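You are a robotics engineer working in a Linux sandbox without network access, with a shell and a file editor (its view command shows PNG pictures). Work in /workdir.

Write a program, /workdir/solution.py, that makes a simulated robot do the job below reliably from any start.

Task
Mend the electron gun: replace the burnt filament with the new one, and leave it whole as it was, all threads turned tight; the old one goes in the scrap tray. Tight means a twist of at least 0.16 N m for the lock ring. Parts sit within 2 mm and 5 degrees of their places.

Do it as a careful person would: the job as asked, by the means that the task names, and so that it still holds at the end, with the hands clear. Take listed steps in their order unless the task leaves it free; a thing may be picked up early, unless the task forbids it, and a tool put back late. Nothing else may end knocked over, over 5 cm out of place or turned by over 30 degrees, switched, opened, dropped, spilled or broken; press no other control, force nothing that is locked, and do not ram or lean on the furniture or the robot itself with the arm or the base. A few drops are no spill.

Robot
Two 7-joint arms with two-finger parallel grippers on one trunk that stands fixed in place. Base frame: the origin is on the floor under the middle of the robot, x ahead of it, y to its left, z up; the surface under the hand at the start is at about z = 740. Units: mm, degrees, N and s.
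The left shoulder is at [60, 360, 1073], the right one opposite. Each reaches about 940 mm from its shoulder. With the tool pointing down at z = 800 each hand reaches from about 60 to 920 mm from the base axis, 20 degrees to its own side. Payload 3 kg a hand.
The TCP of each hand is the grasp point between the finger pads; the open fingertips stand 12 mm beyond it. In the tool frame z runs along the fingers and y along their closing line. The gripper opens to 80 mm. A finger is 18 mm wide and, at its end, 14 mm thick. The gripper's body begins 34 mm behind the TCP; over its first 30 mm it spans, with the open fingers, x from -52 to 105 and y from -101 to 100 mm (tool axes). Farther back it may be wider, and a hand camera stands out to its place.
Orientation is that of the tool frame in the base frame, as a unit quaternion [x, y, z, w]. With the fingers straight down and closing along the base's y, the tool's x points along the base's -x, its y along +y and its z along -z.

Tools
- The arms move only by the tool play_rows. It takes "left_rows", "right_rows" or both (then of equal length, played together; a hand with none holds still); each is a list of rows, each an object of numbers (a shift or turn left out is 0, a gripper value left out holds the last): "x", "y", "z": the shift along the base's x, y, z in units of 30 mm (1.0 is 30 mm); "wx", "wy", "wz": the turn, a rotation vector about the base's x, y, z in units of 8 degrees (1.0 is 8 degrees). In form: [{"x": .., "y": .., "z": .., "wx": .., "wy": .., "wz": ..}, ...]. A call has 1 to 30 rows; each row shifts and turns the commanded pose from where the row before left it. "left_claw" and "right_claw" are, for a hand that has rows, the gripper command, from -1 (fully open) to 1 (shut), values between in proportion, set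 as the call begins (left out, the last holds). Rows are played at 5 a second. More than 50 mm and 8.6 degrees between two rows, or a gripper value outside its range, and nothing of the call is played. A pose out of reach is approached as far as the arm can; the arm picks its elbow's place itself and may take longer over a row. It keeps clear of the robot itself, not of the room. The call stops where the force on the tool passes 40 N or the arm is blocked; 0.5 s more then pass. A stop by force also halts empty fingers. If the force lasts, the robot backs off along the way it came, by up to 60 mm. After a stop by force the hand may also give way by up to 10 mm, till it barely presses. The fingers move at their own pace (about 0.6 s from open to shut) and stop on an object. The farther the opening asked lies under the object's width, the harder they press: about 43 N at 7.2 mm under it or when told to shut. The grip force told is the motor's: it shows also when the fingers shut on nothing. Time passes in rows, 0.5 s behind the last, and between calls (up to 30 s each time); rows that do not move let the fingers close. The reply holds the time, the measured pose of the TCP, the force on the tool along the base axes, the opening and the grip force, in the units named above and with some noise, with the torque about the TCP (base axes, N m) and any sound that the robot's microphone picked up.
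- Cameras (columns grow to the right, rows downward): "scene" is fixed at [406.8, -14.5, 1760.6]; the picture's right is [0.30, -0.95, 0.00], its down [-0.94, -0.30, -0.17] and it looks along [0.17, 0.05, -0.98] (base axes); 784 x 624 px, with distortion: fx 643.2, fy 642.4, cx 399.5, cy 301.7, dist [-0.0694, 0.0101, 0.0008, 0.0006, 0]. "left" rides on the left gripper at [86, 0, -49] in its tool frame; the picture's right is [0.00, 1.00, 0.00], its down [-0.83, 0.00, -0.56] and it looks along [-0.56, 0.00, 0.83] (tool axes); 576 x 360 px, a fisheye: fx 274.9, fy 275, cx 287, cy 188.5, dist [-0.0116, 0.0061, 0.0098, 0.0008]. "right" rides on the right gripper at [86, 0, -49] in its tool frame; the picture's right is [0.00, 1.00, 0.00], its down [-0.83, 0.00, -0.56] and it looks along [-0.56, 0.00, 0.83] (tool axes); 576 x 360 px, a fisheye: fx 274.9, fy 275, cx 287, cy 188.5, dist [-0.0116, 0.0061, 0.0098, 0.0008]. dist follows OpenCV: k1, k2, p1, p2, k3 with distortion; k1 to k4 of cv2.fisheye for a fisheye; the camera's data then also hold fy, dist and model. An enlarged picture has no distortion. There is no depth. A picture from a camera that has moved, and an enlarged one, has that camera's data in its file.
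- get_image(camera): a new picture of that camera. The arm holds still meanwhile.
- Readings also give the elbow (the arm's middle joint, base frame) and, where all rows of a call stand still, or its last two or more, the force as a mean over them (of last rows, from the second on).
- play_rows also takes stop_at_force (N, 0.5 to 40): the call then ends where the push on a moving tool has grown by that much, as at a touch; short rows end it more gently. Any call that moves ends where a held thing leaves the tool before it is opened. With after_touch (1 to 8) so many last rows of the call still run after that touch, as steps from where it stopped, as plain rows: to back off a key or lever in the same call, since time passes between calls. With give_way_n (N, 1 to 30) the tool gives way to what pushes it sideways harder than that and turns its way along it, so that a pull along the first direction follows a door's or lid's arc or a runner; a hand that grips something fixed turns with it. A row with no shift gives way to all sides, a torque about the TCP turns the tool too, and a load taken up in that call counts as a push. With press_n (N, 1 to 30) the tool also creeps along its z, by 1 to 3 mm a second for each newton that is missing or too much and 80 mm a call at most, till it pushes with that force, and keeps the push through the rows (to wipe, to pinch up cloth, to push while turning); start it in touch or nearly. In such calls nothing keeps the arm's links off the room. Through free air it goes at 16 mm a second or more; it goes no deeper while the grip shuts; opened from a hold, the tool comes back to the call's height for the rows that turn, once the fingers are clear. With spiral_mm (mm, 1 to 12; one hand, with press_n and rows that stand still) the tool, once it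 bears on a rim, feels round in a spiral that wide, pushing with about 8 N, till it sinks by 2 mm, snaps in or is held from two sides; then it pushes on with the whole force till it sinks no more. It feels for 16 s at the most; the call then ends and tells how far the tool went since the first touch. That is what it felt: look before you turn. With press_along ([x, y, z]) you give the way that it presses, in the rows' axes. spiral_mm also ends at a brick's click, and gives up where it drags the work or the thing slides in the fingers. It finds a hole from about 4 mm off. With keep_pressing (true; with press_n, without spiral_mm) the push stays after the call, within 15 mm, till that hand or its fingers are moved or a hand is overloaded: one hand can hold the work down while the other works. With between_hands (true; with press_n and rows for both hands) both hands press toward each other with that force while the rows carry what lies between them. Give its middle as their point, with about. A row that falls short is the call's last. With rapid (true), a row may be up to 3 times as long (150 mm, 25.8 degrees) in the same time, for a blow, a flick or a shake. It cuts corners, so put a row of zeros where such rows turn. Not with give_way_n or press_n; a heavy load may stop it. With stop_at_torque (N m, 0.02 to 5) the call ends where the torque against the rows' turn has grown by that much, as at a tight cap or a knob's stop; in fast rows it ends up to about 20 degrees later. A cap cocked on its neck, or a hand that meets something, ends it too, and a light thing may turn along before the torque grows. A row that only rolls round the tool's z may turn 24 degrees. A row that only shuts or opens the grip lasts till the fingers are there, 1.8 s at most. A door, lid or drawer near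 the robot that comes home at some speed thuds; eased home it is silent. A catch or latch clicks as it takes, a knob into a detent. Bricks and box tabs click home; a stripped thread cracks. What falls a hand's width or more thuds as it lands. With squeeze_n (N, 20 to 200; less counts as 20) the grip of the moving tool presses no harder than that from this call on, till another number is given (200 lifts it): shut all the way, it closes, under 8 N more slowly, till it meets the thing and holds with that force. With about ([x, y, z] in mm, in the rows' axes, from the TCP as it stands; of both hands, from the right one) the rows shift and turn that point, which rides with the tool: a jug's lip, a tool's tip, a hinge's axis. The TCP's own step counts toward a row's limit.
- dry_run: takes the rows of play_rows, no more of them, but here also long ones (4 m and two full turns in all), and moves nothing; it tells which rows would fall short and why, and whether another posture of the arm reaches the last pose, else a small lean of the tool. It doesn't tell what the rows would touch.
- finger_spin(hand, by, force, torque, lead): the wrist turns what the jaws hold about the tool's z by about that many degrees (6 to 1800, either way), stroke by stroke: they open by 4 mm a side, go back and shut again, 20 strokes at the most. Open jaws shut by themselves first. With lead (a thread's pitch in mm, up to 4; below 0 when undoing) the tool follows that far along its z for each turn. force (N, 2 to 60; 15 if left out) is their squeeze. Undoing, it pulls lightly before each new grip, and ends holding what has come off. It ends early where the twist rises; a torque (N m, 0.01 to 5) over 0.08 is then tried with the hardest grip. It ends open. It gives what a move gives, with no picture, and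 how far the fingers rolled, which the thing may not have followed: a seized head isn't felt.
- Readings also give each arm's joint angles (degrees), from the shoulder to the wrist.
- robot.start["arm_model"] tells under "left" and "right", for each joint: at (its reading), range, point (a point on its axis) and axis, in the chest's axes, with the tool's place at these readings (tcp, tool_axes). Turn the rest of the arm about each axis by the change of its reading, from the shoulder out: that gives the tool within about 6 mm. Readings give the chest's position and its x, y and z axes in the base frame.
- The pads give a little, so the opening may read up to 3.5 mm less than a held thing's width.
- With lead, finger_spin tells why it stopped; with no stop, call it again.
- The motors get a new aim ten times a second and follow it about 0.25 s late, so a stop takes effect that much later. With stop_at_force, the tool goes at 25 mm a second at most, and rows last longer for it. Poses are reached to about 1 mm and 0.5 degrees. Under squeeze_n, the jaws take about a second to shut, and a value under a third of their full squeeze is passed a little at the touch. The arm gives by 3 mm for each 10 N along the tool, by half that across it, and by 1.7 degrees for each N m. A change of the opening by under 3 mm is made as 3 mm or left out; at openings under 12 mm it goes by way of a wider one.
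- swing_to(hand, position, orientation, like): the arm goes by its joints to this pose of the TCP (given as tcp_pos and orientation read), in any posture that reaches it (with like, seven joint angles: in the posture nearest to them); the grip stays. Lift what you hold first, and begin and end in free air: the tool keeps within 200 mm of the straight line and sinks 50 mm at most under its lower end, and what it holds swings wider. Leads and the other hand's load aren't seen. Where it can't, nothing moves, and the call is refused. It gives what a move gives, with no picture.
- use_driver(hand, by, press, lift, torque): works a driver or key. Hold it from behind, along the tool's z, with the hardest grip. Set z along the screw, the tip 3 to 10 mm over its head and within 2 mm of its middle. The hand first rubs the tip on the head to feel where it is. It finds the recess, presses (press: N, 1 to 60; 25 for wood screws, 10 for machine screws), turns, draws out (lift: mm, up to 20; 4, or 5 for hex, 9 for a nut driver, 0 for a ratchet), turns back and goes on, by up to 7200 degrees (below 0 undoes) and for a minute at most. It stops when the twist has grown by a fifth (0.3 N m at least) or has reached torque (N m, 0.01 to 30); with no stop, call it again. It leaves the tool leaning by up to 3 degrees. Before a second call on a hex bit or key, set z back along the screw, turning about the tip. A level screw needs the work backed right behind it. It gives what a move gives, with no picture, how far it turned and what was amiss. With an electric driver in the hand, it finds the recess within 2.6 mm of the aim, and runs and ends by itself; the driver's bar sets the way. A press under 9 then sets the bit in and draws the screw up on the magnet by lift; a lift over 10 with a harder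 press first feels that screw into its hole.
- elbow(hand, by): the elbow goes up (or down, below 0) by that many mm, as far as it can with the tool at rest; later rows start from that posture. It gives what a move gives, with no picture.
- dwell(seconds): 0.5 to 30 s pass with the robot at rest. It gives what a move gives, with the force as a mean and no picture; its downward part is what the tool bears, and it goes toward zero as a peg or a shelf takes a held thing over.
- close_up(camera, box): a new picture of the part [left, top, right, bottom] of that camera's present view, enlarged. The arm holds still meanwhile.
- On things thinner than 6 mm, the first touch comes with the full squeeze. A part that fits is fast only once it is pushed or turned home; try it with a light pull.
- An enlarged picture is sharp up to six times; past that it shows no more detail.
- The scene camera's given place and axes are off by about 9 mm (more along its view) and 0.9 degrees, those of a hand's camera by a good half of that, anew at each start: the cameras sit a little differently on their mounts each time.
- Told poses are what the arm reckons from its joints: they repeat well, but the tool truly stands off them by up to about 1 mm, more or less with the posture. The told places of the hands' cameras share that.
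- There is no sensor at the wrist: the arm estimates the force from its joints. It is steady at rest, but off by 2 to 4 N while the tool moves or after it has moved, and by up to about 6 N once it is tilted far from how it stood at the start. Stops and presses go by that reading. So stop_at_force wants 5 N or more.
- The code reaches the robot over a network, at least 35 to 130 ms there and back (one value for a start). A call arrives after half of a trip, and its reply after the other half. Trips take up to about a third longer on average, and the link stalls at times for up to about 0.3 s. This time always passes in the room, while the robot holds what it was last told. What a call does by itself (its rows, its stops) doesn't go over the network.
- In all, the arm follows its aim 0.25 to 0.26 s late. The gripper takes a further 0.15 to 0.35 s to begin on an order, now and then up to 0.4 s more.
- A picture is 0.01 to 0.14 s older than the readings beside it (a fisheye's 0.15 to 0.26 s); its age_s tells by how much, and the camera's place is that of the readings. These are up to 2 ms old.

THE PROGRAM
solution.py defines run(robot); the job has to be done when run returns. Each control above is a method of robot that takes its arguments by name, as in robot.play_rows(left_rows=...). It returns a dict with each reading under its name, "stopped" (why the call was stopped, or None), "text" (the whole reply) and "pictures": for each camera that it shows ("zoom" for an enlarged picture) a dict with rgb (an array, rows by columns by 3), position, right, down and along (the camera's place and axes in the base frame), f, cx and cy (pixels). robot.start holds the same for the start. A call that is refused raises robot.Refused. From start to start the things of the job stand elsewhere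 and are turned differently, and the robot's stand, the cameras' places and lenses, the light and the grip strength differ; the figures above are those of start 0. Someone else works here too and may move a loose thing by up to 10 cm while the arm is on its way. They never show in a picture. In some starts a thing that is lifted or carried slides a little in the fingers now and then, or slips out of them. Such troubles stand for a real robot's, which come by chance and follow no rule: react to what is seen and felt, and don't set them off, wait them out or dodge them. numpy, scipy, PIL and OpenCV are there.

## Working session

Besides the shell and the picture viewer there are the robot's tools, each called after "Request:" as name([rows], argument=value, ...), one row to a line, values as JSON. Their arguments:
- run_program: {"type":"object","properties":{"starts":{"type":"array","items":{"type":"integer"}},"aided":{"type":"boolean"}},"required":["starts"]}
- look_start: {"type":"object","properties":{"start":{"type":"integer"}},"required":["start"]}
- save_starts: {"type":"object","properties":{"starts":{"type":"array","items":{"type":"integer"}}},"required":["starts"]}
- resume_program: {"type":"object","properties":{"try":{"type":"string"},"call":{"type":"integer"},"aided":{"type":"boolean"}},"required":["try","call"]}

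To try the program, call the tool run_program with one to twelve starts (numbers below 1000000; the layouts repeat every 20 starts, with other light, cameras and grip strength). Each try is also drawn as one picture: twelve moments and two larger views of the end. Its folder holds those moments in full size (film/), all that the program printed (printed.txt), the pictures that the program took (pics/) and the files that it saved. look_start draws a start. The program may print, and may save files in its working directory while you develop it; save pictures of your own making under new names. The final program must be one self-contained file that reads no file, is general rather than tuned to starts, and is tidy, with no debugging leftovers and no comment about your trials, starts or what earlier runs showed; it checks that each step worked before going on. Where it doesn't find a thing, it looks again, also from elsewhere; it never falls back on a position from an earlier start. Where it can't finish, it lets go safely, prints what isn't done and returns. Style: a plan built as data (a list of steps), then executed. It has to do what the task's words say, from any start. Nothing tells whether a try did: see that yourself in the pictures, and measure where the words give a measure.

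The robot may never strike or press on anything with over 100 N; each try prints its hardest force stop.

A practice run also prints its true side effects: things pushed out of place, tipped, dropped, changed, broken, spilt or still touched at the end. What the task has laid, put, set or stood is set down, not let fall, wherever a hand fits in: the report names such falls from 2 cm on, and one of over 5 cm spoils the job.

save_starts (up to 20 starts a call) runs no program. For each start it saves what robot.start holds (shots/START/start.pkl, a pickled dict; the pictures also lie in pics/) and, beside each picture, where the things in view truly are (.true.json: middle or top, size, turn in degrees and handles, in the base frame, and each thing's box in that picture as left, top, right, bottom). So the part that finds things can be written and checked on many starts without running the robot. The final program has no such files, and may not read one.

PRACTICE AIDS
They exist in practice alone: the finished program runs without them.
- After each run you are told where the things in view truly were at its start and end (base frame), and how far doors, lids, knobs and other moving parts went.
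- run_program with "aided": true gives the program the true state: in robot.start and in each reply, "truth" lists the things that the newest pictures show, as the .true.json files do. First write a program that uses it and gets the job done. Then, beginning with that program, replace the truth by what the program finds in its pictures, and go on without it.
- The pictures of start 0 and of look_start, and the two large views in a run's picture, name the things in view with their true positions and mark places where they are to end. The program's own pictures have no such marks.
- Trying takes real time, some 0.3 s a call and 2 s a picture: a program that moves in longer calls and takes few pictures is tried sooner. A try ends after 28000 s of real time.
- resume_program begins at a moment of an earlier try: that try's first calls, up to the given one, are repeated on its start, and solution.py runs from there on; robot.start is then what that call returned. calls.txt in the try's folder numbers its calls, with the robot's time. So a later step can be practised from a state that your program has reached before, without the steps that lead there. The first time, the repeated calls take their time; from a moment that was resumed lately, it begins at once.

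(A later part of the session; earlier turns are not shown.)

```bash
cd /workdir && ls && cat build.sh && wc -l src/* && cat inj3.py && cat src/g_job.py
```

```text
build.sh
core.py
dv.py
ex1.py
ex2.py
ex3.py
ex4.py
ex5.py
ex6.py
ex7.py
ex8.py
hooks.py
inj.py
inj2.py
inj3.py
lg.sh
lib0.py
lib1.py
pics
probe.py
runs
sh.py
shots
solution.py
src
st.py
start0
sub.py
t1.py
t10.py
t11.py
t12.py
t13.py
t14.py
t15.py
t16.py
t17.py
t18.py
t19.py
t2.py
t20.py
t21.py
t22.py
t3.py
t30.py
t31.py
t4.py
t5.py
t6.py
t7.py
t8.py
t9.py
tmp
#!/bin/bash
# build.sh -> core.py ; build.sh dev [extra.py] -> solution.py with hooks ; build.sh final -> solution.py
cd /workdir; cat src/[a-z]_*.py > core.py
[ "$1" = dev ] && cat core.py hooks.py $2 > solution.py
[ "$1" = final ] && cp core.py solution.py
python -c "import core"
  105 src/a_geom.py
  125 src/b_shape.py
  302 src/c_fit.py
   63 src/d_parts.py
  172 src/e_table.py
  219 src/f_arm.py
  585 src/g_job.py
   45 src/h_plan.py
 1616 total
_init=Job.__init__
def _init2(s,r):
    st=dict(_pk.load(open('/workdir/shots/5/start.pkl','rb'))); st.update({k:v for k,v in r.start.items() if k!='pictures'})
    st['pictures']={h:r.get_image(camera=h)['pictures'][h] for h in HANDS}; r.start=st; _init(s,r)
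    for a in s.arms: a.easy_joints=np.array(_pk.load(open('/workdir/shots/5/start.pkl','rb'))[a.hand+'_joint angles'])
Job.__init__=_init2
def _restore(job):
    P=_pk.load(open('/workdir/runs/043_start205/w030.pkl','rb'))[5]
    job.arm=job.fitter=job.arms[1]; job.socket=Pose(np.array([670.3,150.3,823.5]))
    job.poses={p:Pose(*P[p.name]) for p in (COVER,RING,CUP,SPACER,NEW_FILAMENT,BURNT_FILAMENT)}
    job.survey(); job.first=job.table.survey
    job.table.tray=Pose(np.array([708,6,739.5]),turn(Z,-13))
PLAN=[('restore',_restore),PLAN[5],PLAN[-1]]
# ---------------------------------------------------------------- the job

ATTEMPTS = 14               # at each step
TABLE_GUESS = 740.0
OUTLOOKS = [(0, 0), (50, 80), (-50, -70)]
RULED_OUT = 1e4
SURE, FAIR, FAINT = 0.38, 0.33, 0.25    # how much of its edges a part must show: in one picture, in two, once more
SIGHT = 2.6                 # by so much two sightings of one place may differ
CENTRED = 1.1               # so near the gun's axis the cover is left, with a margin for the measure
HOVER = 45.0                # from so high over a grasp the part is looked at
YAWS = np.arange(0, 360, 15.0)
THREAD = 5.0                # the lock ring's way along its thread
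BOUT = 700.0                # it is undone by so much at most, before it is looked at again
TWIST = 0.35                # N m, with a good margin over what counts as tight


def leans(best, step):
    """Leans of the tool in even steps from the best one, as far as the hand may ever go."""
    return [lean for lean in best + step * np.arange(-80, 81) if -56 < lean < 37]


class Job:
    """What is known of the work, and the skills that change it."""

    def __init__(self, robot):
        readings = dict(robot.start)
        self.arms = [Arm(robot, hand, readings) for hand in HANDS]
        self.arm = self.fitter = self.arms[0]   # the arm at work, and the one that works on the gun
        self.table = self.socket = None
        self.poses = {}                         # of the parts that lie somewhere
        self.missing = {}                       # for each other part, the ground where it was last
        self.held = self.in_hand = None         # the part in the hand, and its pose in the tool's frame
        self.shares = {}                        # how well each part showed when it was last seen
        self.shunned = []                       # tool poses that have failed
        self.first = None                       # the first survey of the table
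        self.outlook = OUTLOOKS[0]              # from where it was made
        self.attempt = 0                        # how often the present step has failed

    # ------------------------------------------------------------ moving

    def ground(self, points, but=None):
        heights = self.table.ground(points)
        for part, pose in self.poses.items():
            if part is not but:
                hull, middle = pose(part.shape.hull), pose(part.shape.middle)
                over = apart(points, middle) < apart(hull, middle).max() + 2
                heights[over] = np.maximum(heights[over], hull[:, 2].max())
        return heights

    def sunk(self, tools, points, but=None):
        """For each pose of the tool, how deep some points that ride with it lie in the things around.
        A part that is astray may lie on top of any of them."""
        places = np.array([tool(points) for tool in tools])
        heights = self.ground(places.reshape(-1, 3), but).reshape(len(tools), -1) + 30 * bool(self.missing)
        return (heights - places[..., 2]).max(1)

    def choose(self, options, opening, but=None):
        """Of some (cost, tool pose) options, the best that has room and that the arm can take."""
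        costs, tools = zip(*options)
        arm, costs = self.arm, np.array(costs, float)
        for points, margin, weight in ((finger_points(opening), 0.6, 10), (BODY_POINTS, 4, RULED_OUT),
                                       (finger_points(opening + 10) * [1.5, 1, 1], 0, 0.3),
                                       (BODY_POINTS * [1.15, 1.15, 1], 4, 0.05)):
            costs += weight * np.ceil(2 * np.maximum(self.sunk(tools, points, but) + margin, 0)) / 2
        costs += [2 * max(12 - arm.spare_reach(tool), 0) + RULED_OUT * (arm.spare_reach(tool) < -10)
                  + np.interp(arm.spare_roll(tool), [-20, 5, 25, 90], [120, 20.7, 0.7, 0])
                  + 0.5 * max(10 - arm.wrist_bend(tool), 0) + 0.02 * tool.turn_to(arm.aim) for tool in tools]

        def like(pose, degrees):
            return np.array([tool.turn_to(pose) < degrees and apart(tool.p, pose.p) < 15 for tool in tools])

        for pose in self.shunned:
            costs += 20 * like(pose, 20)
        while costs.min() < RULED_OUT / 2:
            best = tools[costs.argmin()]
            if arm.can_reach(best):
                return best
            costs += RULED_OUT * like(best, 11)
        raise Trouble(f"the {arm.hand} hand finds no way there")

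    def travel(self, goal, opening=None):
        """Goes to a pose, over the things between but no higher than it takes. While a part is
        astray or the tool leans, it goes slowly and stops at a touch."""
        arm = self.arm
        points = [finger_points(arm.opening), finger_points(arm.opening if opening is None else opening), BODY_POINTS]
        if self.held:
            points.append(self.in_hand(self.held.shape.hull))
        for floor in np.arange(self.table.z, HIGH, 8):
            up, over = (arm.pulled_in(Pose(level(pose.p, floor), pose.R)) if floor > pose.p[2] else pose
                        for pose in (arm.aim, goal))
            if self.sunk([up] + arm.leg(up, over, 20), np.concatenate(points)).max() < -10:
                break
        wary = bool(self.missing) or max(angle(pose.axis, -Z) for pose in (up, over)) > 8
        step = 30 if self.held or wary else 45
        poses = arm.leg(up, over, step, 4 if wary else 8)
        if up is not arm.aim:
            poses = arm.leg(arm.aim, up, step) + [up] + poses
        if over is not goal:
            poses += [over] + arm.leg(over, goal, step / 2)
        if arm.play(poses, settle=not self.held, opening=opening, **({"stop_at_force": 18} if wary else {})):
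            self.shunned.append(goal)
            raise Trouble(f"the {arm.hand} arm touched something on its way")

    def use(self, arm):
        if arm is not self.arm or arm.contorted:
            self.arm.withdraw()
            self.arm = arm

    def arm_for(self, place, wanted):
        if wanted.reaches(place):
            return wanted
        return min(self.arms, key=lambda arm: apart(arm.shoulder, place))

    # ------------------------------------------------------------ looking

    def survey(self):
        """Maps the table from above."""
        back, aside = self.outlook
        views = {}
        for arm in self.arms[::-1]:
            self.use(arm)
            arm.climb(HIGH)
            for x, y, lean in ((400, 120, -15), (560, 250, 0)):
                place = np.array([x - back, 50 + arm.side * (y + aside), HIGH])
                arm.move(Pose(place, downward(0, lean)), 45, settle=True)
                if arm.mount is None:
                    arm.calibrate()
                arm.grip(30)
                views[arm, x] = arm.overview()
        survey = Survey(list(views.values()), self.table.z if self.table else TABLE_GUESS)
        self.table = Table(survey, self.socket.p if self.socket else survey.gun())
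        for part, pose in self.poses.items():
            self.table.explain(pose(part.shape.middle), part.shape.size + 12)

    def close_up(self, point, radius, but=None):
        screens = [(part.shape, pose) for part, pose in self.poses.items() if part is not but]
        screens += [(GUN, self.socket)] if self.socket else []
        return self.arm.close_up(point, radius, [screen for screen in screens if apart(screen[1].p, point) < 100])

    def two_views(self, point, radius, opening):
        """Close-ups of a point from two sides."""
        views = []
        for _ in range(2):
            options = []
            for R in (downward(yaw, lean) for yaw in YAWS for lean in (0, -20, 15)):
                for height in (55, 80, 110):
                    tool = Pose(point - height * R[:, 2], R)
                    sight = point + np.outer(np.arange(0.2, 1, 0.1), tool(self.arm.mount.p) - point)
                    cost = 0.2 * height + 0.3 * angle(R[:, 2], -Z) + 30 * (self.ground(sight) > sight[:, 2] + 10).any()
                    options.append((cost + sum(max(85 - tool.turn_to(view.tool), 0) for view in views), tool))
            self.travel(self.choose(options, opening + 10), opening)
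            views.append(self.close_up(point, radius))
        return views

    def possible(self, part, pose):
        """Whether a part can lie so: on the table, on something low or on the gun, and not inside the gun."""
        if self.socket is None:
            return True
        body = pose(part.shape.body)
        highest = GUN_HEIGHT + 35 if apart(pose.p, self.socket.p) < 30 else 30
        return (-4 < body[:, 2].min() - self.table.z < highest
                and GUN.inside(self.socket.inverse()(body + 2 * Z)).mean() < 0.05)

    def accept(self, part, fit, views, least):
        """Notes where a part lies, if a fit is good enough."""
        if fit.share < least or not self.possible(part, fit.pose):
            return False
        pose = fit_spin(part.shape, fit.pose, views).pose if part.shape.rods else fit.pose
        if part is SPACER and pose.tilt > 90 or part is COVER and ends_mistaken(part.shape, pose, views):
            pose = pose @ Pose(Z * part.shape.top, turn(X, 180))
        self.poses[part], self.shares[part] = pose, fit.share
        self.missing.pop(part, None)
        self.table.explain(pose(part.shape.middle), part.shape.size + 12)
        return True

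    def confirm(self, part):
        """Looks whether a part lies as it is thought to, and notes it as missing if not."""
        guess = self.poses[part]
        middle = guess(part.shape.middle)
        views = [self.close_up(middle, part.shape.size + 13, but=part)]
        fit = fit_near(part.shape, guess, views)
        as_seen = part in self.shares and apart(fit.pose.p, guess.p) < 2 and angle(fit.pose.axis, guess.axis) < 4
        if self.accept(part, fit, views, FAINT if as_seen else SURE):
            return True
        del self.poses[part]
        self.missing[part] = level(middle, guess(part.shape.hull)[:, 2].min())
        return False

    def twin(self, part, fit, views):
        """Whether a fit for one filament shows the other."""
        if part.shape is not FILAMENT or not fit.shown:
            return False
        shade = np.mean([view.shade(FILAMENT, fit.pose) for view in views])
        other, unlike = (NEW_FILAMENT, shade > 0.6) if part is BURNT_FILAMENT else (BURNT_FILAMENT, shade < 0.45)
        return unlike or other in self.poses and np.linalg.norm(self.poses[other].p - fit.pose.p) < 12

    def examine(self, part, ground):
        """Looks for a part that lies any way up at some place."""
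        self.use(self.arm_for(ground, self.arm))
        try:
            views = self.two_views(ground + Z * (part.shape.middle[2] + 6), part.shape.size + 22, part.opening)
        except Trouble as trouble:
            print(f"Looking for the {part.name}: {trouble}")
            self.recover()
            return False
        fit = fit_any_way(part.shape, ground, views, lambda pose: self.possible(part, pose))
        return not self.twin(part, fit, views) and self.accept(part, fit, views, FAIR)

    def known_things(self):
        """Shapes and poses of the parts that lie somewhere, and of the gun's head as it was."""
        poses = [*self.poses.items(), *((part, self.seat(part)) for part in (RING, COVER))]
        return [(part.shape, pose) for part, pose in poses]

    def likely_places(self, part):
        """Where a missing part may lie: where it was last, where a survey shows it, or hidden by the gun."""
        last = self.missing[part]
        on_gun = [self.seat(part).p, level(self.socket.p, self.ground(self.socket.p[None])[0])]
        yield from on_gun * bool(apart(last, self.socket.p) < 50) + [last]
        self.survey()
        yield from map(self.table.floor, self.table.spots_since(self.first, part, self.known_things()))
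        yield from self.table.spots_like(part, self.known_things())[:2] + on_gun
        stand = self.socket.p + np.r_[37 * ring_points(8), 66 * ring_points(12)]
        yield from map(self.table.floor, sorted(stand, key=lambda place: apart(place, last))[:10])

    def search(self, part):
        for _ in range(2):
            tried = []
            for place in self.likely_places(part):
                new = all(np.linalg.norm(place - other) > 10 for other in tried)
                if new and any(arm.reaches(place, -60) for arm in self.arms):
                    if self.examine(part, place):
                        return
                    tried.append(place)
        raise Hopeless(f"the {part.name} is nowhere to be seen")

    def find(self, part):
        if part not in self.poses or not self.confirm(part):
            self.search(part)

    def check_grip(self):
        if self.arm.opening < 3:
            raise Trouble(f"the {self.held.name} has left the hand")

    def held_well(self):
        """Measures how the part sits in the hand, and tells whether it can go on the gun like that."""
        self.check_grip()
        part, arm = self.held, self.arm
        view = arm.close_up((arm.tcp @ self.in_hand)(part.shape.middle), part.shape.size + 12)
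        view = view.within(view.tool)
        fit = fit_held(part.shape, self.in_hand, view)
        if fit.share < FAIR:
            return False
        self.in_hand = fit_spin(part.shape, fit.pose, [view]).pose if part.shape.rods else fit.pose
< truncated lines 337-356 >
...ether")
        # Distances along the line of sight are the least sure; the known difference in height settles them.
        step, sight = upper.pose.p - lower.pose.p, upper.pose.p - view.camera.p
        return level(step - sight * (step[2] - part.seat + base.seat) / sight[2], 0)

    def in_tray(self, part):
        if part not in self.poses:
            return False
        hull = self.poses[part](part.shape.hull)
        return self.table.over_tray(hull).max() < 2 and hull[:, 2].min() < self.table.z + TRAY_FLOOR + 5

    # ------------------------------------------------------------ handling

    def grasps(self, part):
        """Options to grip a part across its axis, as nearly from its top as can be."""
        pose = self.poses[part]
        if min(pose.tilt, 180 - pose.tilt) < 5:
            pins = heading(pose.R[:, 0]) if part.shape.rods else 0
            ways = [(pins + yaw, lean, 5 * (bool(part.shape.rods) and yaw % 180 not in (30, 150)))
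                    for yaw in YAWS for lean in leans(0, 5)]
        else:
            ways = [(heading(side * pose.axis), lean, 0) for side in (1, -1) for lean in leans(-side * pose.tilt, 2)]
            ways += [(heading(pose.axis) + yaw, lean, 80 + 40 * abs(np.sin(np.radians(yaw))))
                     for yaw in YAWS if 0 < abs(wrap(yaw, 180)) < 70 for lean in leans(0, 7)]
        for yaw, lean, cost in ways:
            R = downward(yaw, lean)
            askew = angle(-R[:, 2], pose.axis)
            for extra, (depth, raised) in enumerate(((part.depth, 0), (9, 0), (9, 1.5), (9, 3))):
                yield (cost + askew + 10 * (askew > 6) + 2.5 * extra,
                       Pose(pose(Z * part.band) - depth * R[:, 2] + raised * Z, R))

    def hover(self, part):
        self.travel(self.choose(self.grasps(part), part.opening, but=part).shifted(Z * HOVER), part.opening)

    def straddle(self, part):
        """Brings the open fingers round a part. Tells whether it was there."""
        arm = self.arm
        grasp = self.choose(self.grasps(part), part.opening, but=part)
        for _ in range(3):
            self.travel(grasp.shifted(Z * HOVER), part.opening)
            if not self.confirm(part):
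                return False
            grasp = self.choose(self.grasps(part), part.opening, but=part)
            if grasp.turn_to(arm.aim) < 12:
                break
        else:
            self.travel(grasp.shifted(Z * HOVER))
        arm.move(grasp.shifted(Z * 35))
        if arm.feel(grasp) and arm.tcp.p[2] > grasp.p[2] + 2.5:
            self.shunned.append(grasp)
            self.survey()
            if abs(self.poses[part].tilt - 90) < 30:
                self.roll_clear(part)
            raise Trouble(f"the fingers met something beside the {part.name}")
        return True

    def roll_clear(self, part):
        """Rolls a part that lies on its side toward free ground, under the tips of the shut fingers."""
        pose = self.poses[part]
        top = level(pose(Z * part.band), pose(part.shape.body)[:, 2].max())
        self.use(self.arm_for(top, self.arm))
        way = min((side * unit(np.cross(Z, pose.axis)) for side in (1, -1)),
                  key=lambda way: self.ground(top + np.outer(np.arange(10, 50, 3), way), but=part).sum())
        rolls = [downward(heading(way) + yaw, lean) for yaw in (90, -90) for lean in leans(0, 8)]
        touch = self.choose([(angle(R[:, 2], -Z), Pose(top - 8 * way - 12 * R[:, 2], R)) for R in rolls], 0, but=part)
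        self.travel(touch.shifted(Z * 15), opening=0)
        if self.arm.feel(touch.shifted(-4 * Z), 5):
            self.arm.move(self.arm.aim.shifted(22 * way), 2, settle=True, stop_at_force=15)
            self.poses[part] = pose.shifted(11 * way)
        self.arm.rise(15, 3)

    def unscrew(self, part):
        """Undoes a straddled part by one bout. Tells whether it is off its thread, and held."""
        arm = self.arm
        thread_left = max(self.seat(part).p[2] + THREAD - self.poses[part].p[2], 0)
        enough = 360 * thread_left / part.pitch + 300
        if "come off" in arm.spin(by=-min(enough, BOUT), force=25, lead=-part.pitch):
            return True
        if enough <= BOUT and arm.lifts():
            return True
        arm.grip(part.opening)
        return False

    def pick(self, part):
        arm = self.arm
        if not self.straddle(part):
            return
        in_hand = arm.tcp.inverse() @ self.poses[part]
        if part.pitch and apart(self.poses[part].p, self.socket.p) < 5 and not self.unscrew(part):
            return
        arm.grip(0)
        if not part.width - 5 < arm.opening < 2 * part.shape.radius + 3:
            raise Trouble(f"the fingers missed the {part.name}")
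        arm.rise(9, 3)
        del self.poses[part], self.shares[part]
        # The closing fingers have centred the part and squared it up.
        R = swing(in_hand.axis, in_hand.axis * [1, 0, 1]) @ in_hand.R
        self.held, self.in_hand = part, Pose(in_hand(Z * part.band) * [1, 0, 1] - R[:, 2] * part.band, R)
        arm.rise(max(self.sunk([arm.aim], self.in_hand(part.shape.hull))[0] + 18, 0), 8)

    def leave(self, part):
        """Opens the fingers, backs off and looks how a part has settled."""
        self.arm.grip(part.opening)
        self.arm.rise(HOVER, 15, settle=True)
        self.find(part)

    def release(self):
        self.check_grip()
        part, self.held = self.held, None
        self.poses[part] = self.arm.tcp @ self.in_hand
        self.leave(part)

    def placings(self, place):
        """Options to stand the held part on some place: upright if it can be, else on its side."""
        hull, middle = self.in_hand(self.held.shape.hull), self.in_hand(self.held.shape.middle)
        axis = self.in_hand.axis
        for lean in leans(-np.degrees(np.arctan2(axis[0], -axis[2])), 3):
            R = downward(0, lean)
            tilt, depth = angle(R @ axis, Z), (hull @ R[2]).min()
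            for yaw in YAWS:
                R = downward(yaw, lean)
                # A part that will need another grip lies best across the arm's way to it.
                across = 10 * abs(np.cos(np.radians(yaw - heading(place - self.arm.shoulder))))
                yield tilt if tilt < 42 else 50 + abs(tilt - 90) + across, Pose(place - level(R @ middle, depth), R)

    def set_down(self, place, leeway=20.0):
        goal = self.choose(self.placings(place), self.held.opening)
        self.travel(goal.shifted(Z * 18))
        self.check_grip()
        if self.arm.feel(goal.shifted(-Z), 6) and self.arm.tcp.p[2] > goal.p[2] + leeway:
            self.shunned.append(goal)
            raise Trouble(f"the {self.held.name} touched something too early")
        self.release()

    def free_place(self, need, arms):
        """A place near the hand with so much free mat round it, well within reach of some arms."""
        distance = self.table.survey.distance
        room = np.minimum(self.table.room(), distance(self.socket.p) - 100)
        for part, pose in self.poses.items():
            room = np.minimum(room, distance(pose.p) - part.shape.size - 60 * (part is NEW_FILAMENT))
        for tool in self.shunned:
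            room = np.minimum(room, distance(tool.p))
        score = 10 * np.minimum(room, need) - distance(self.arm.tcp.p) - 10 * np.maximum(330 - Survey.PLACES[..., 0], 0)
        for arm in arms:
            score -= 10 * np.maximum(distance(arm.shoulder) - 780 + need, 0)
        return level(Survey.PLACES[np.unravel_index(score.argmax(), score.shape)], self.table.z)

    def fetch(self, part, arm, upright):
        """Gets a part into some hand: by way of the table if it has to change hands or be turned up."""
        for _ in range(14):
            if not self.held:
                if part not in self.poses:
                    self.search(part)
                at_gun = apart(self.poses[part].p, self.socket.p) < 20
                self.use(self.fitter if at_gun else self.arm_for(self.poses[part].p, arm))
                self.pick(part)
                continue
            well = self.held_well()
            if self.arm is arm and (well or not upright):
                return
            self.set_down(self.free_place(80 if well else 130, {self.arm, arm}))
        raise Trouble(f"the {part.name} cannot be got into the hand the right way up")

    # ------------------------------------------------------------ the steps

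    def find_things(self):
        self.socket, self.poses = None, {}
        self.arm.withdraw()
        self.outlook = OUTLOOKS[self.attempt % len(OUTLOOKS)]
        self.survey()
        gun = self.table.survey.gun()
        self.fitter = self.arm_for(gun, self.arms[0])
        self.use(self.fitter)
        self.poses[COVER] = Pose(gun + Z * (GUN_HEIGHT + COVER.seat))
        self.hover(COVER)
        if not self.confirm(COVER) and not self.examine(COVER, self.missing[COVER]):
            raise Trouble("the gun is not where it seemed to be")
        self.socket = Pose(self.poses[COVER].p - Z * COVER.seat)
        self.table.survey.z = self.socket.p[2] - GUN_HEIGHT
        self.table = Table(self.table.survey, self.socket.p)
        self.first = self.table.survey
        places = self.table.spots_like(NEW_FILAMENT, self.known_things())
        if not places:
            raise Trouble("the new filament is not in sight")
        self.poses[NEW_FILAMENT] = Pose(places[0] - Z * FILAMENT.hull[:, 2].min())
        self.poses.update({part: self.seat(part) for part in (BURNT_FILAMENT, SPACER, CUP, RING)})

    def lay_aside(self, part):
        self.fetch(part, self.fitter, upright=False)
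        self.set_down(self.free_place(60, {self.arm}))
        if apart(self.poses[part].p, self.socket.p) < 70:
            raise Trouble(f"the {part.name} is still at the gun")

    def look_at_tray(self):
        self.travel(Pose(self.table.tray.p + [-25, 0, 140], downward(0)))
        self.arm.rise(0, settle=True)
        self.table.tray = Survey([self.arm.overview()], self.table.z).tray()

    def scrap(self, part):
        # A part that has fallen into the tray is set down afresh, unless that has failed again and again.
        if self.attempt < ATTEMPTS // 2 or not self.in_tray(part):
            self.fetch(part, self.arm_for(self.table.tray.p, self.fitter), upright=False)
            self.look_at_tray()
            self.set_down(self.table.tray(TRAY_FLOOR * Z), leeway=8)
        self.look_at_tray()
        if not self.in_tray(part):
            raise Trouble(f"the {part.name} does not lie in the tray")

    def find_socket(self):
        self.use(self.fitter)
        views = self.two_views(self.socket.p, 34, NEW_FILAMENT.opening)
        for view in views:
            del view.screens[1:]
        top = fit_near(SOCKET, self.socket, views)
        holes = fit_spin(SOCKET, Pose(top.pose.p), views)
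        if min(top.share, holes.share) < FAIR:
            raise Trouble("the socket's holes are not to be seen")
        pose = refine(SOCKET, holes.pose, views, [1, 1, 1, 0.01, 0.01, 3], details=True)
        self.socket = Pose(pose.p, turn(Z, heading(pose.R[:, 0])))

    def seatings(self, part):
        for spin in (0, 180) if part.shape.rods else YAWS:
            yield 0, Pose(self.seat(part).p, self.socket.R @ turn(Z, spin)) @ self.in_hand.inverse()

    def put_on(self, part):
        self.fetch(part, self.fitter, upright=True)
        arm = self.arm
        goal = self.choose(self.seatings(part), part.opening)
        clear = Z * (self.sunk([goal], self.in_hand(np.r_[part.shape.hull, [[0, 0, 0]]]))[0] + 12)
        self.travel(goal.shifted(clear))
        if not self.held_well():
            raise Trouble(f"the {part.name} has shifted in the hand")
        goal = self.choose(self.seatings(part), part.opening)
        self.travel(goal.shifted(clear))
        for aside in (np.zeros(3), *(1.3 * ring_points(6)[[0, 3, 1, 4, 2, 5]])):
            arm.play([Pose(level(goal.p + aside, arm.aim.p[2]), goal.R)])
            arm.feel(goal.shifted(aside - 2 * Z), 7)
            self.check_grip()
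            if arm.tcp.p[2] - goal.p[2] < part.entry:
                break
            arm.rise(4)
        else:
            raise Trouble(f"the {part.name} does not go on")
        self.release()
        if not self.on_gun(part, SIGHT + THREAD * bool(part.pitch)):
            raise Trouble(f"the {part.name} does not sit in its place")

    def tighten(self, part):
        if self.held or part not in self.poses or not self.on_gun(part, SIGHT + THREAD):
            self.put_on(part)
        if not self.straddle(part):
            raise Trouble(f"the {part.name} is not on the gun")
        stops = []
        while len(stops) < 5 and sum(stops[-2:]) < 2:
            stops.append("rose to the torque" in self.arm.spin(by=1800, force=20, lead=part.pitch, torque=TWIST))
        self.leave(part)
        if not self.on_gun(part):
            self.pick(part)
            raise Trouble(f"the {part.name} has not gone down its thread")
        if not stops[-1]:
            raise Trouble(f"the {part.name} is not tight")

    def centre(self, part, base):
        """Slides a part within its play to the middle of the one that bears it."""
        if self.held or part not in self.poses or not self.on_gun(part):
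            self.put_on(part)
        self.use(self.fitter)
        self.hover(part)
        self.find(part)
        for _ in range(4):
            offset = self.off_centre(part, base)
            if np.linalg.norm(offset) < CENTRED:
                return
            if not self.straddle(part):
                break
            arm, place = self.arm, self.poses[part].p
            in_hand = arm.tcp.inverse()(place) * [1, 0, 1]
            arm.grip(0)
            for _ in range(2):
                arm.feel(arm.aim.shifted(level(place - offset - arm.tcp(in_hand), 0)))
            self.leave(part)
        raise Trouble(f"the {part.name} does not stay in the middle")

    def stand_clear(self):
        for arm in self.arms:
            arm.withdraw()

    # ------------------------------------------------------------ mishaps

    def recover(self):
        """Backs off after a mishap, and notes a part that has left the hand."""
        arm = self.arm
        if self.held:
            arm.grip(0)
        if self.held and arm.opening < 3:
            part, self.held = self.held, None
            self.missing[part] = self.table.floor(arm.tcp.p)
        if arm.squeezing and not self.held:
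            arm.grip(min(arm.opening + 14, 80))
        arm.climb(min(arm.aim.p[2] + 35, HIGH), 4)

    def let_go(self):
        """Leaves the work safely: what is held is set down, and the hands go clear."""
        for _ in range(3):
            try:
                self.recover()
                if self.held:
                    self.set_down(self.free_place(60, {self.arm}))
                return self.stand_clear()
            except MISHAPS as trouble:
                print(f"While letting go: {trouble}")
```

```bash
cd /workdir && cat src/h_plan.py src/f_arm.py && tail -30 runs/043_start205/calls.txt
```

```text
# ---------------------------------------------------------------- the plan

PLAN = [
    ("find the gun, the scrap tray and the new filament", Job.find_things),
    ("take off the dust cover", Job.lay_aside, COVER),
    ("unscrew the lock ring and take it off", Job.lay_aside, RING),
    ("take off the grid cup", Job.lay_aside, CUP),
    ("take off the spacer ring", Job.lay_aside, SPACER),
    ("put the burnt filament in the scrap tray", Job.scrap, BURNT_FILAMENT),
    ("find the holes of the socket", Job.find_socket),
    ("plug in the new filament", Job.put_on, NEW_FILAMENT),
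    ("put back the spacer ring", Job.put_on, SPACER),
    ("put back the grid cup", Job.put_on, CUP),
    ("put back the lock ring", Job.put_on, RING),
    ("turn the lock ring tight", Job.tighten, RING),
    ("put back the dust cover", Job.put_on, COVER),
    ("centre the dust cover on the lock ring", Job.centre, COVER, RING),
    ("take the hands clear", Job.stand_clear),
]


def carry_out(job, words, skill, *parts):
    """Tries a step until its own checks pass."""
    for job.attempt in range(ATTEMPTS):
        try:
            if job.attempt:
                job.recover()
            skill(job, *parts)
            job.shunned.clear()
            return True
        except MISHAPS as trouble:
            print(f"Trying to {words}: {trouble}")
            if isinstance(trouble, Hopeless):
                break
    return False


def run(robot):
    job = Job(robot)
    for index, step in enumerate(PLAN):
        if not carry_out(job, *step):
            job.let_go()
            print("Not done: " + "; ".join(words for words, *_ in PLAN[index:]))
            return
        print(f"Done: {step[0]}")
# ---------------------------------------------------------------- the arms

HIGH = 1080.0               # the TCP's height for moves over everything
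UPPER_ARM, FOREARM, FOREARM_KINK, WRIST_OFFSET, WRIST = 326.6, 392.8, 12.1, 88.0, 207.0
ROLL_MIDDLE, ROLL_RANGE = -45.0, 164.0


def finger_points(opening):
    return np.array([(x, side * (opening / 2 + y), z) for side in (-1, 1) for x in (-9, 0, 9)
                     for y, z in ((0, 12), (7, 12), (14, 12), (0, -5), (18, -5), (28, -18))])


BODY_POINTS = np.concatenate(
    [[(x, y, -34) for x in np.linspace(-52, 105, 9) for y in np.linspace(-101, 101, 11) if x < 55 or abs(y) < 65]]
    + [ring_points(12) * 70 - Z * z for z in (110, 170, 230)])


def told_camera(picture):
    axes = np.array([picture["right"], picture["down"], picture["along"]]).T
    return Pose(np.array(picture["position"], float), Rotation.from_matrix(axes).as_matrix())


def row_between(a, b):
    step = np.r_[(b.p - a.p) / 30, rotvec(b.R @ a.R.T) / 8]
    return dict(zip(("x", "y", "z", "wx", "wy", "wz"), step.tolist()))


class Arm:
    """One arm with its camera. aim is the pose that it was last sent to."""

    def __init__(self, robot, hand, readings):
        self.robot, self.hand, self.readings = robot, hand, readings
        self.side = 1 if hand == "left" else -1
        self.shoulder = np.add(readings["chest position"], readings["arm_model"][hand]["point"][1])
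        self.rest = Pose(np.array([380, 520 * self.side, HIGH]), downward(0))
        self.aim, self.easy_joints = self.tcp, self.joints
        self.lens = readings["pictures"][hand]
        self.told_mount = self.tcp.inverse() @ told_camera(self.lens)
        self.mount = None

    @property
    def tcp(self):
        return Pose(np.array(self.readings[self.hand + "_tcp_pos"], float),
                    Rotation.from_quat(self.readings[self.hand + "_orientation"]).as_matrix())

    @property
    def opening(self):
        return self.readings[self.hand + "_gripper_width"]

    @property
    def squeezing(self):
        return self.readings[self.hand + "_grasp_force"] > 3

    @property
    def joints(self):
        return np.array(self.readings[self.hand + "_joint angles"], float)

    def ask(self, control, **arguments):
        try:
            return getattr(self.robot, control)(**arguments)
        except self.robot.Refused as refusal:
            raise Trouble(f"{control} was refused: {refusal}") from refusal

    def call(self, control, **arguments):
        reply = self.ask(control, **arguments)
        self.readings.update(reply)
        return reply

    def bearing(self, pose):
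        return heading(pose.p - WRIST * pose.axis - self.shoulder)

    def spare_reach(self, pose):
        """How much farther the arm could stretch at a pose."""
        span = pose.p - WRIST * pose.axis - self.shoulder
        along = span @ pose.axis
        return UPPER_ARM + FOREARM - np.hypot(along, np.linalg.norm(span - along * pose.axis) - WRIST_OFFSET)

    def pulled_in(self, pose):
        """A pose in free air, moved toward the shoulder until the arm can take it."""
        inward = unit(level(self.shoulder - pose.p, 0))
        poses = [pose.shifted(by * inward) for by in range(0, 300, 4)]
        return next((pose for pose in poses if self.spare_reach(pose) > 6), pose)

    def wrist_bend(self, pose):
        """About how far the wrist is bent down from the forearm at a pose; below 0 it is apt to flip."""
        span = pose.p - WRIST * pose.axis - self.shoulder
        out = unit(level(span, 0))
        span = span - WRIST_OFFSET * out
        length = np.linalg.norm(span)
        corner = np.arccos(np.clip((length**2 + FOREARM**2 - UPPER_ARM**2) / (2 * length * FOREARM), -1, 1))
        dip = corner + np.radians(FOREARM_KINK) - np.arcsin(span[2] / length)
        return np.degrees(np.arcsin(-pose.axis @ (np.sin(dip) * out + np.cos(dip) * Z)))

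    @property
    def contorted(self):
        return np.abs(self.joints[0:5:2]).max() > 110

    def reaches(self, place, spare=15):
        return self.spare_reach(Pose(place + 15 * Z, downward(0))) > spare

    def spare_roll(self, pose):
        """About how far the last joint is from its limits at a pose."""
        roll = self.side * (heading(pose.R[:, 1]) - 90 - self.bearing(pose))
        return ROLL_RANGE - abs(wrap(roll - ROLL_MIDDLE))

    def leg(self, start, goal, step, turn_step=8.0):
        """Evenly spaced poses up to a goal, rolling the way round that the last joint allows."""
        lean = swing(start.axis, goal.axis)
        twist = rotvec((lean @ start.R).T @ goal.R)[2]
        roll = self.joints[6] - ROLL_MIDDLE - self.side * (twist + wrap(self.bearing(goal) - self.bearing(start)))
        twist += self.side * (roll - wrap(roll))
        turned = np.hypot(angle(start.axis, goal.axis), twist)
        count = max(1, int(np.ceil(max(np.linalg.norm(goal.p - start.p) / step, turned / turn_step))))
        return [Pose(start.p + t * (goal.p - start.p), turn(rotvec(lean), t) @ start.R @ turn(Z, t * twist))
                for t in np.arange(1, count + 1) / count]

    def can_reach(self, goal):
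        """Whether the arm can come down to a pose from above, and back up from it."""
        above = goal.shifted(Z * 45)
        upright = self.pulled_in(Pose(above.p + Z * 45, swing(goal.axis, -Z) @ goal.R))
        poses = [self.aim] + self.leg(self.aim, above, 150, 30) + [goal, above, upright]
        reply = self.ask("dry_run", **{self.hand + "_rows": list(map(row_between, poses, poses[1:]))})
        return "every row is in reach" in reply["text"]

    def play(self, poses, settle=False, opening=None, **options):
        """Moves through some poses. Tells whether a touch that was asked for ended the move."""
        if opening is not None:
            options[self.hand + "_claw"] = 1 - opening / 40
        poses = poses + poses[-1:] * 2 * settle
        rows = list(map(row_between, [self.aim] + poses, poses))
        for first in range(0, len(rows), 30):
            stopped = self.call("play_rows", **{self.hand + "_rows": rows[first:first + 30]}, **options)["stopped"]
            if stopped:
                self.aim = self.tcp
                if "as much as was asked" in stopped:
                    return True
                raise Trouble(stopped)
        goal, reached = poses[-1], self.tcp
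        lag, twist = reached.p - goal.p, rotvec(reached.R @ goal.R.T)
        if np.linalg.norm(lag) > 6 or np.linalg.norm(twist) > 4:
            self.aim = reached
            raise Trouble(f"the {self.hand} hand fell short of its aim")
        self.aim = Pose(goal.p + 0.3 * lag, turn(twist, 0.3) @ goal.R)
        return False

    def move(self, goal, step=40.0, **options):
        return self.play(self.leg(self.aim, goal, step), **options)

    def rise(self, by, step=20.0, **options):
        return self.move(self.aim.shifted(Z * by), step, **options)

    def climb(self, z, step=45.0):
        """Rises to some height, and draws in as far as that takes."""
        if z > self.aim.p[2] + 2:
            top = Pose(level(self.aim.p, z), self.aim.R)
            self.play([self.pulled_in(pose) for pose in self.leg(self.aim, top, step)])

    def withdraw(self):
        """Goes up and aside to its resting place, and into an easy posture."""
        try:
            if np.linalg.norm(self.aim.p - self.rest.p) > 10:
                self.climb(HIGH)
                self.move(self.rest, 45)
        except Trouble:
            if self.aim.p[2] < HIGH - 60:
                raise
        if self.contorted or np.linalg.norm(self.aim.p - self.rest.p) > 10:
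            self.call("swing_to", hand=self.hand, position=self.rest.p.tolist(), like=self.easy_joints.tolist(),
                      orientation=Rotation.from_matrix(self.rest.R).as_quat().tolist())
            self.aim = self.tcp

    def feel(self, goal, force=8.0):
        """Moves slowly, and slower yet at the end, until it is at a goal or touches something."""
        way = goal.p - self.aim.p
        near = goal.shifted(-unit(way) * min(8, np.linalg.norm(way)))
        return self.play(self.leg(self.aim, near, 4) + self.leg(near, goal, 1.2), stop_at_force=force)

    def grip(self, opening):
        self.play([self.aim], opening=opening, squeeze_n=40)

    def lifts(self):
        """Shuts the fingers, and tells whether what they hold follows a light pull."""
        self.grip(0)
        z = self.tcp.p[2]
        self.rise(3, 0.5, settle=True)
        return self.tcp.p[2] > z + 1.2

    def spin(self, **arguments):
        """Turns what lies between the fingers, and tells why that stopped."""
        stopped = self.call("finger_spin", hand=self.hand, **arguments)["stopped"]
        self.aim = self.tcp
        return stopped or ""

    def view(self, picture, screens=()):
        tool = told_camera(picture) @ self.told_mount.inverse()
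        return View(picture, tool @ (self.mount or self.told_mount), [(Pads(self.opening), tool), *screens])

    def overview(self):
        return self.view(self.call("get_image", camera=self.hand)["pictures"][self.hand])

    def close_up(self, point, radius, screens=()):
        whole = View(self.lens, self.tcp @ (self.mount or self.told_mount))
        size = np.array(whole.rgb.shape[1::-1])
        half = np.clip(radius * whole.scale(point), 48, size[1] / 2)
        centre = np.clip(whole.pixels(point), half, size - half)
        reply = self.call("close_up", camera=self.hand, box=np.r_[centre - half, centre + half].tolist())
        return self.view(reply["pictures"]["zoom"], screens)

    def calibrate(self):
        """Finds how the camera sits on the tool; what two openings of the fingers tell has to agree."""
        fits = []
        for opening in (44, 30):
            self.grip(opening)
            view = self.close_up(self.tcp.p, opening / 2 + 29)
            fits.append(fit_mount(view.picture, view.tool.inverse() @ view.camera, self.opening))
        if min(fit.share for fit in fits) < 0.5 or np.linalg.norm(fits[0].pose.p - fits[1].pose.p) > 2:
            raise Trouble(f"the {self.hand} camera does not show its finger pads clearly")
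        self.mount = fits[1].pose

304 607.1 s play_rows
305 607.1 s close_up
306 608.1 s dry_run
307 609.0 s play_rows
308 612.4 s play_rows
309 614.1 s play_rows
310 615.3 s play_rows
311 616.5 s play_rows
312 618.1 s play_rows
313 618.2 s close_up
314 618.8 s close_up
315 619.3 s close_up
316 620.6 s dry_run
317 621.8 s play_rows
318 621.9 s close_up
319 622.8 s dry_run
320 623.6 s play_rows
321 627.0 s play_rows
322 628.9 s play_rows
323 630.1 s play_rows
324 631.1 s play_rows
325 632.7 s play_rows
326 632.8 s close_up
327 635.7 s play_rows
328 636.2 s dry_run
329 637.5 s play_rows
330 637.5 s close_up
331 638.1 s close_up
332 640.5 s play_rows
333 644.7 s play_rows
```

```bash
cd /workdir && sed -n 225,275p src/g_job.py; cat hooks.py; cat inj2.py; sed -n 100,130p runs/043_start205/calls.txt; cat runs/043_start205/printed.txt | head -30
```

```text
    def search(self, part):
        for _ in range(2):
            tried = []
            for place in self.likely_places(part):
                new = all(np.linalg.norm(place - other) > 10 for other in tried)
                if new and any(arm.reaches(place, -60) for arm in self.arms):
                    if self.examine(part, place):
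                        return
                    tried.append(place)
        raise Hopeless(f"the {part.name} is nowhere to be seen")

    def find(self, part):
        if part not in self.poses or not self.confirm(part):
            self.search(part)

    def check_grip(self):
        if self.arm.opening < 3:
            raise Trouble(f"the {self.held.name} has left the hand")

    def held_well(self):
        """Measures how the part sits in the hand, and tells whether it can go on the gun like that."""
        self.check_grip()
        part, arm = self.held, self.arm
        view = arm.close_up((arm.tcp @ self.in_hand)(part.shape.middle), part.shape.size + 12)
        view = view.within(view.tool)
        fit = fit_held(part.shape, self.in_hand, view)
        if fit.share < FAIR:
            return False
        self.in_hand = fit_spin(part.shape, fit.pose, [view]).pose if part.shape.rods else fit.pose
        fingertips = self.in_hand.inverse()(finger_points(arm.opening))[:, 2].min()
        return (angle(self.in_hand.axis, -Z) < 8 and fingertips > 0.3 - part.spare
                and abs(arm.opening - part.width) < 4)

    def seat(self, part):
        return self.socket.shifted(Z * part.seat)

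    def on_gun(self, part, over_seat=SIGHT):
        """Whether a part sits straight on the gun, at most so high over its seat."""
        pose, seat = self.poses[part], self.seat(part)
        return apart(pose.p, seat.p) < SIGHT and pose.tilt < 4 and -SIGHT < pose.p[2] - seat.p[2] < over_seat

    def off_centre(self, part, base):
        """How far a part stands aside of the one that bears it. One picture shows both, so its errors cancel."""
        view = self.close_up(self.poses[part](part.shape.middle), part.shape.size + 13, but=base)
        lower = fit_near(base.shape, self.poses[base], [view])
        del view.screens[1:]
        upper = fit_near(part.shape, self.poses[part], [view])
        if min(lower.share, upper.share) < FAIR:
            raise Trouble(f"the {part.name} and the {base.name} are not to be seen together")
        # Distances along the line of sight are the least sure; the known difference in height settles them.
        step, sight = upper.pose.p - lower.pose.p, upper.pose.p - view.camera.p


# ================= development hooks (not part of the final program)
import pickle as _pk, time as _time
np.set_printoptions(precision=1,suppress=True,linewidth=200)
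_S={'n':0,'job':None}
import builtins as _b
def print(*a):
    with open('log.txt','a') as f: _b.print(*a,file=f)
    if isinstance(a[0],str) and a[0].startswith(('Trying','Not done','While')) and not a[0].endswith(': left'): _b.print(_t(),*[str(x)[:160] for x in a])
def _t(): return '%6.1f'%_S['job'].arms[0].readings['clock']
def _wrap(cls,name):
    def deco(f):
        old=getattr(cls,name) if cls else globals()[name]
        def new(*a,**k): return f(old,*a,**k)
        setattr(cls,name,new) if cls else globals().__setitem__(name,new)
    return deco
@_wrap(Job,'__init__')
def _(old,s,r): old(s,r); _S['job']=s
@_wrap(Arm,'call')
def _(old,s,c,**k):
    r=old(s,c,**k)
    if c not in('get_image','close_up'):
        extra=[x for x in r['text'].split('\n') if not x.startswith(('left_','right_','chest','clock','stopped','stops so')) and 'joints allow' not in x]
        if extra or r['stopped']: print(_t(),'    !',c,(r['stopped'] or '')[:70],extra,s.tcp.p,s.opening,r[s.hand+'_force'])
    return r
@_wrap(Arm,'view')
def _(old,s,p,*a):
    v=old(s,p,*a); _S['n']+=1; q=dict(p); q['rgb']=cv2.imencode('.png',p['rgb'][...,::-1])[1]
    _pk.dump((q,(v.camera.p,v.camera.R),(v.tool.p,v.tool.R),s.opening,s.hand,{k.name:(P.p,P.R) for k,P in _S['job'].poses.items()}),open('w%03d.pkl'%_S['n'],'wb'))
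    return v
@_wrap(Arm,'can_reach')
def _(old,s,g):
    r=old(s,g)
    if not r: print(_t(),'    cannot reach',g.p,_ori(g),round(s.spare_reach(g)),round(s.spare_roll(g)))
    return r
def _ori(g): return 'yaw %.0f lean %.0f'%(heading(g.R[:,1])-90,np.degrees(np.arctan2(-g.R[2,0],-g.R[2,2])))
def _tr(name):
    for t in _S['job'].arms[0].readings.get('truth',[]):
        if t['name']==name: return 'truth %s %s'%(t['centre'],t['tilt'])
    return ''
@_wrap(None,'fit_mount')
def _(old,*a):
    f=old(*a); print(_t(),'  mount w%d'%_S['n'],f.pose.p,round(f.share,2)); return f
@_wrap(Survey,'spots')
def _(old,s,*a,**k):
    r=old(s,*a,**k); print(_t(),'  spots w%d'%_S['n'],[p[:2].astype(int).tolist() for p in r]); return r
@_wrap(Survey,'tray')
def _(old,s):
    r=old(s); print(_t(),'  tray w%d'%_S['n'],r.p,round(heading(r.R[:,0])),_tr('scrap tray')); return r
@_wrap(Job,'accept')
def _(old,s,part,fit,views,least):
    r=old(s,part,fit,views,least); P=s.poses[part] if r else fit.pose
    print(_t(),'  %s w%d x%d'%('saw' if r else 'NO',_S['n'],len(views)),part.name,P(part.shape.middle),'tilt %.1f share %.2f'%(P.tilt,fit.share),
          'spin %.0f shade %.2f'%(heading(P.R[:,0]),views[0].shade(FILAMENT,P)) if part.shape.rods and fit.due else '',_tr(part.name)); return r
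@_wrap(None,'fit_held')
def _(old,sh,g,v):
    f=old(sh,g,v); _S['held']=f.share,f.pose(sh.middle)-g(sh.middle); return f
@_wrap(Job,'held_well')
def _(old,s):
    r=old(s); H=s.in_hand
    print(_t(),'  held w%d'%_S['n'],s.held.name,r,H(Z*s.held.band),'askew %.1f share %.2f'%(angle(H.axis,-Z),_S['held'][0]),'moved',_S['held'][1],'w',s.arm.opening,'spin %.0f'%heading(H.R[:,0]) if s.held.shape.rods else ''); return r
@_wrap(Arm,'feel')
def _(old,s,g,*a):
    r=old(s,g,*a); print(_t(),'  feel',s.hand,g.p,_ori(g),'touch' if r else '','off',s.tcp.p-g.p,'j7',s.readings[s.hand+'_joint angles'][6]); return r
@_wrap(None,'fit_spin')
def _(old,sh,*a):
    f=old(sh,*a); _S['spin']=f.share; return f
_fs=Job.find_socket
def _find_socket(s):
    try: _fs(s)
    finally: print(_t(),'  socket w%d'%_S['n'],s.socket.p,'spin %.1f share %.2f'%(heading(s.socket.R[:,0]),_S['spin']))
PLAN=[(w,_find_socket if f is _fs else f,*p) for w,f,*p in PLAN]
@_wrap(Job,'off_centre')
def _(old,s,*a):
    r=old(s,*a); print(_t(),'  off centre w%d'%_S['n'],r,_tr('dust cover')); return r
_rng=np.random.default_rng()
_bias=1.9*turn(Z,_rng.uniform(0,360))@X
@_wrap(Job,'seatings')
def _(old,s,part):
    for c,t in old(s,part): yield c,(t.shifted(_bias) if part is COVER else t)
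100 227.4 s dry_run
101 229.8 s play_rows
102 229.9 s close_up
103 231.2 s dry_run
104 233.0 s play_rows
105 233.1 s close_up
106 234.6 s dry_run
107 235.4 s play_rows
108 238.8 s play_rows
109 240.5 s play_rows
110 241.7 s play_rows
111 242.9 s play_rows
112 243.0 s close_up
113 245.7 s play_rows
114 246.5 s play_rows
115 247.7 s play_rows
116 250.1 s play_rows
117 250.3 s dry_run
118 254.3 s play_rows
119 254.4 s close_up
120 254.7 s dry_run
121 260.3 s play_rows
122 260.4 s close_up
123 267.1 s dry_run
124 271.5 s play_rows
125 271.6 s close_up
126 272.5 s dry_run
127 273.3 s play_rows
128 275.7 s play_rows
129 278.1 s play_rows
130 278.5 s dry_run
 245.7 Trying to put the burnt filament in the scrap tray: stopped in row 5 (left hand): the held thing left the tool; the commanded pose is now the measured one
 275.7 Trying to put the burnt filament in the scrap tray: the fingers met something beside the burnt filament
 293.1 Trying to put the burnt filament in the scrap tray: the fingers met something beside the burnt filament
 310.8 Trying to put the burnt filament in the scrap tray: the fingers met something beside the burnt filament
 632.7 Trying to centre the dust cover on the lock ring: the dust cover does not stay in the middle
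```

Request:
resume_program(try="043_start205", call=115, aided=true)

```text
start 205: the program ran to its end; ended at 437 s after 85 calls; force stops 0; side effects: none; picture: runs/044_start205/film.png
truly, at the start (base frame, mm): new filament middle [663.0, -177.0, 753.0], turned 25.0 degrees; dust cover middle [670.0, 150.0, 846.0], turned -90.0 degrees; lock ring middle [670.0, 150.0, 823.0], turned -90.0 degrees; gun scrap top [706.0, 6.0, 744.0], turned -13.0 degrees; filament holder middle [562.0, 35.0, 747.0], turned -76.0 degrees
truly, at the end (base frame, mm): new filament middle [663.0, -177.0, 753.0], turned 25.0 degrees; spacer ring middle [546.0, 276.0, 744.0], turned -90.0 degrees; grid cup middle [723.0, 303.0, 755.0], turned -90.0 degrees; dust cover middle [516.0, 192.0, 754.0], turned -90.0 degrees; lock ring middle [631.0, 306.0, 748.0], turned -37.0 degrees; burnt filament middle [699.0, -10.0, 758.0], turned -76.0 degrees; gun scrap top [695.0, -7.0, 744.0], turned -1.0 degrees
 352.4 Trying to put the burnt filament in the scrap tray: the fingers met something beside the burnt filament
```

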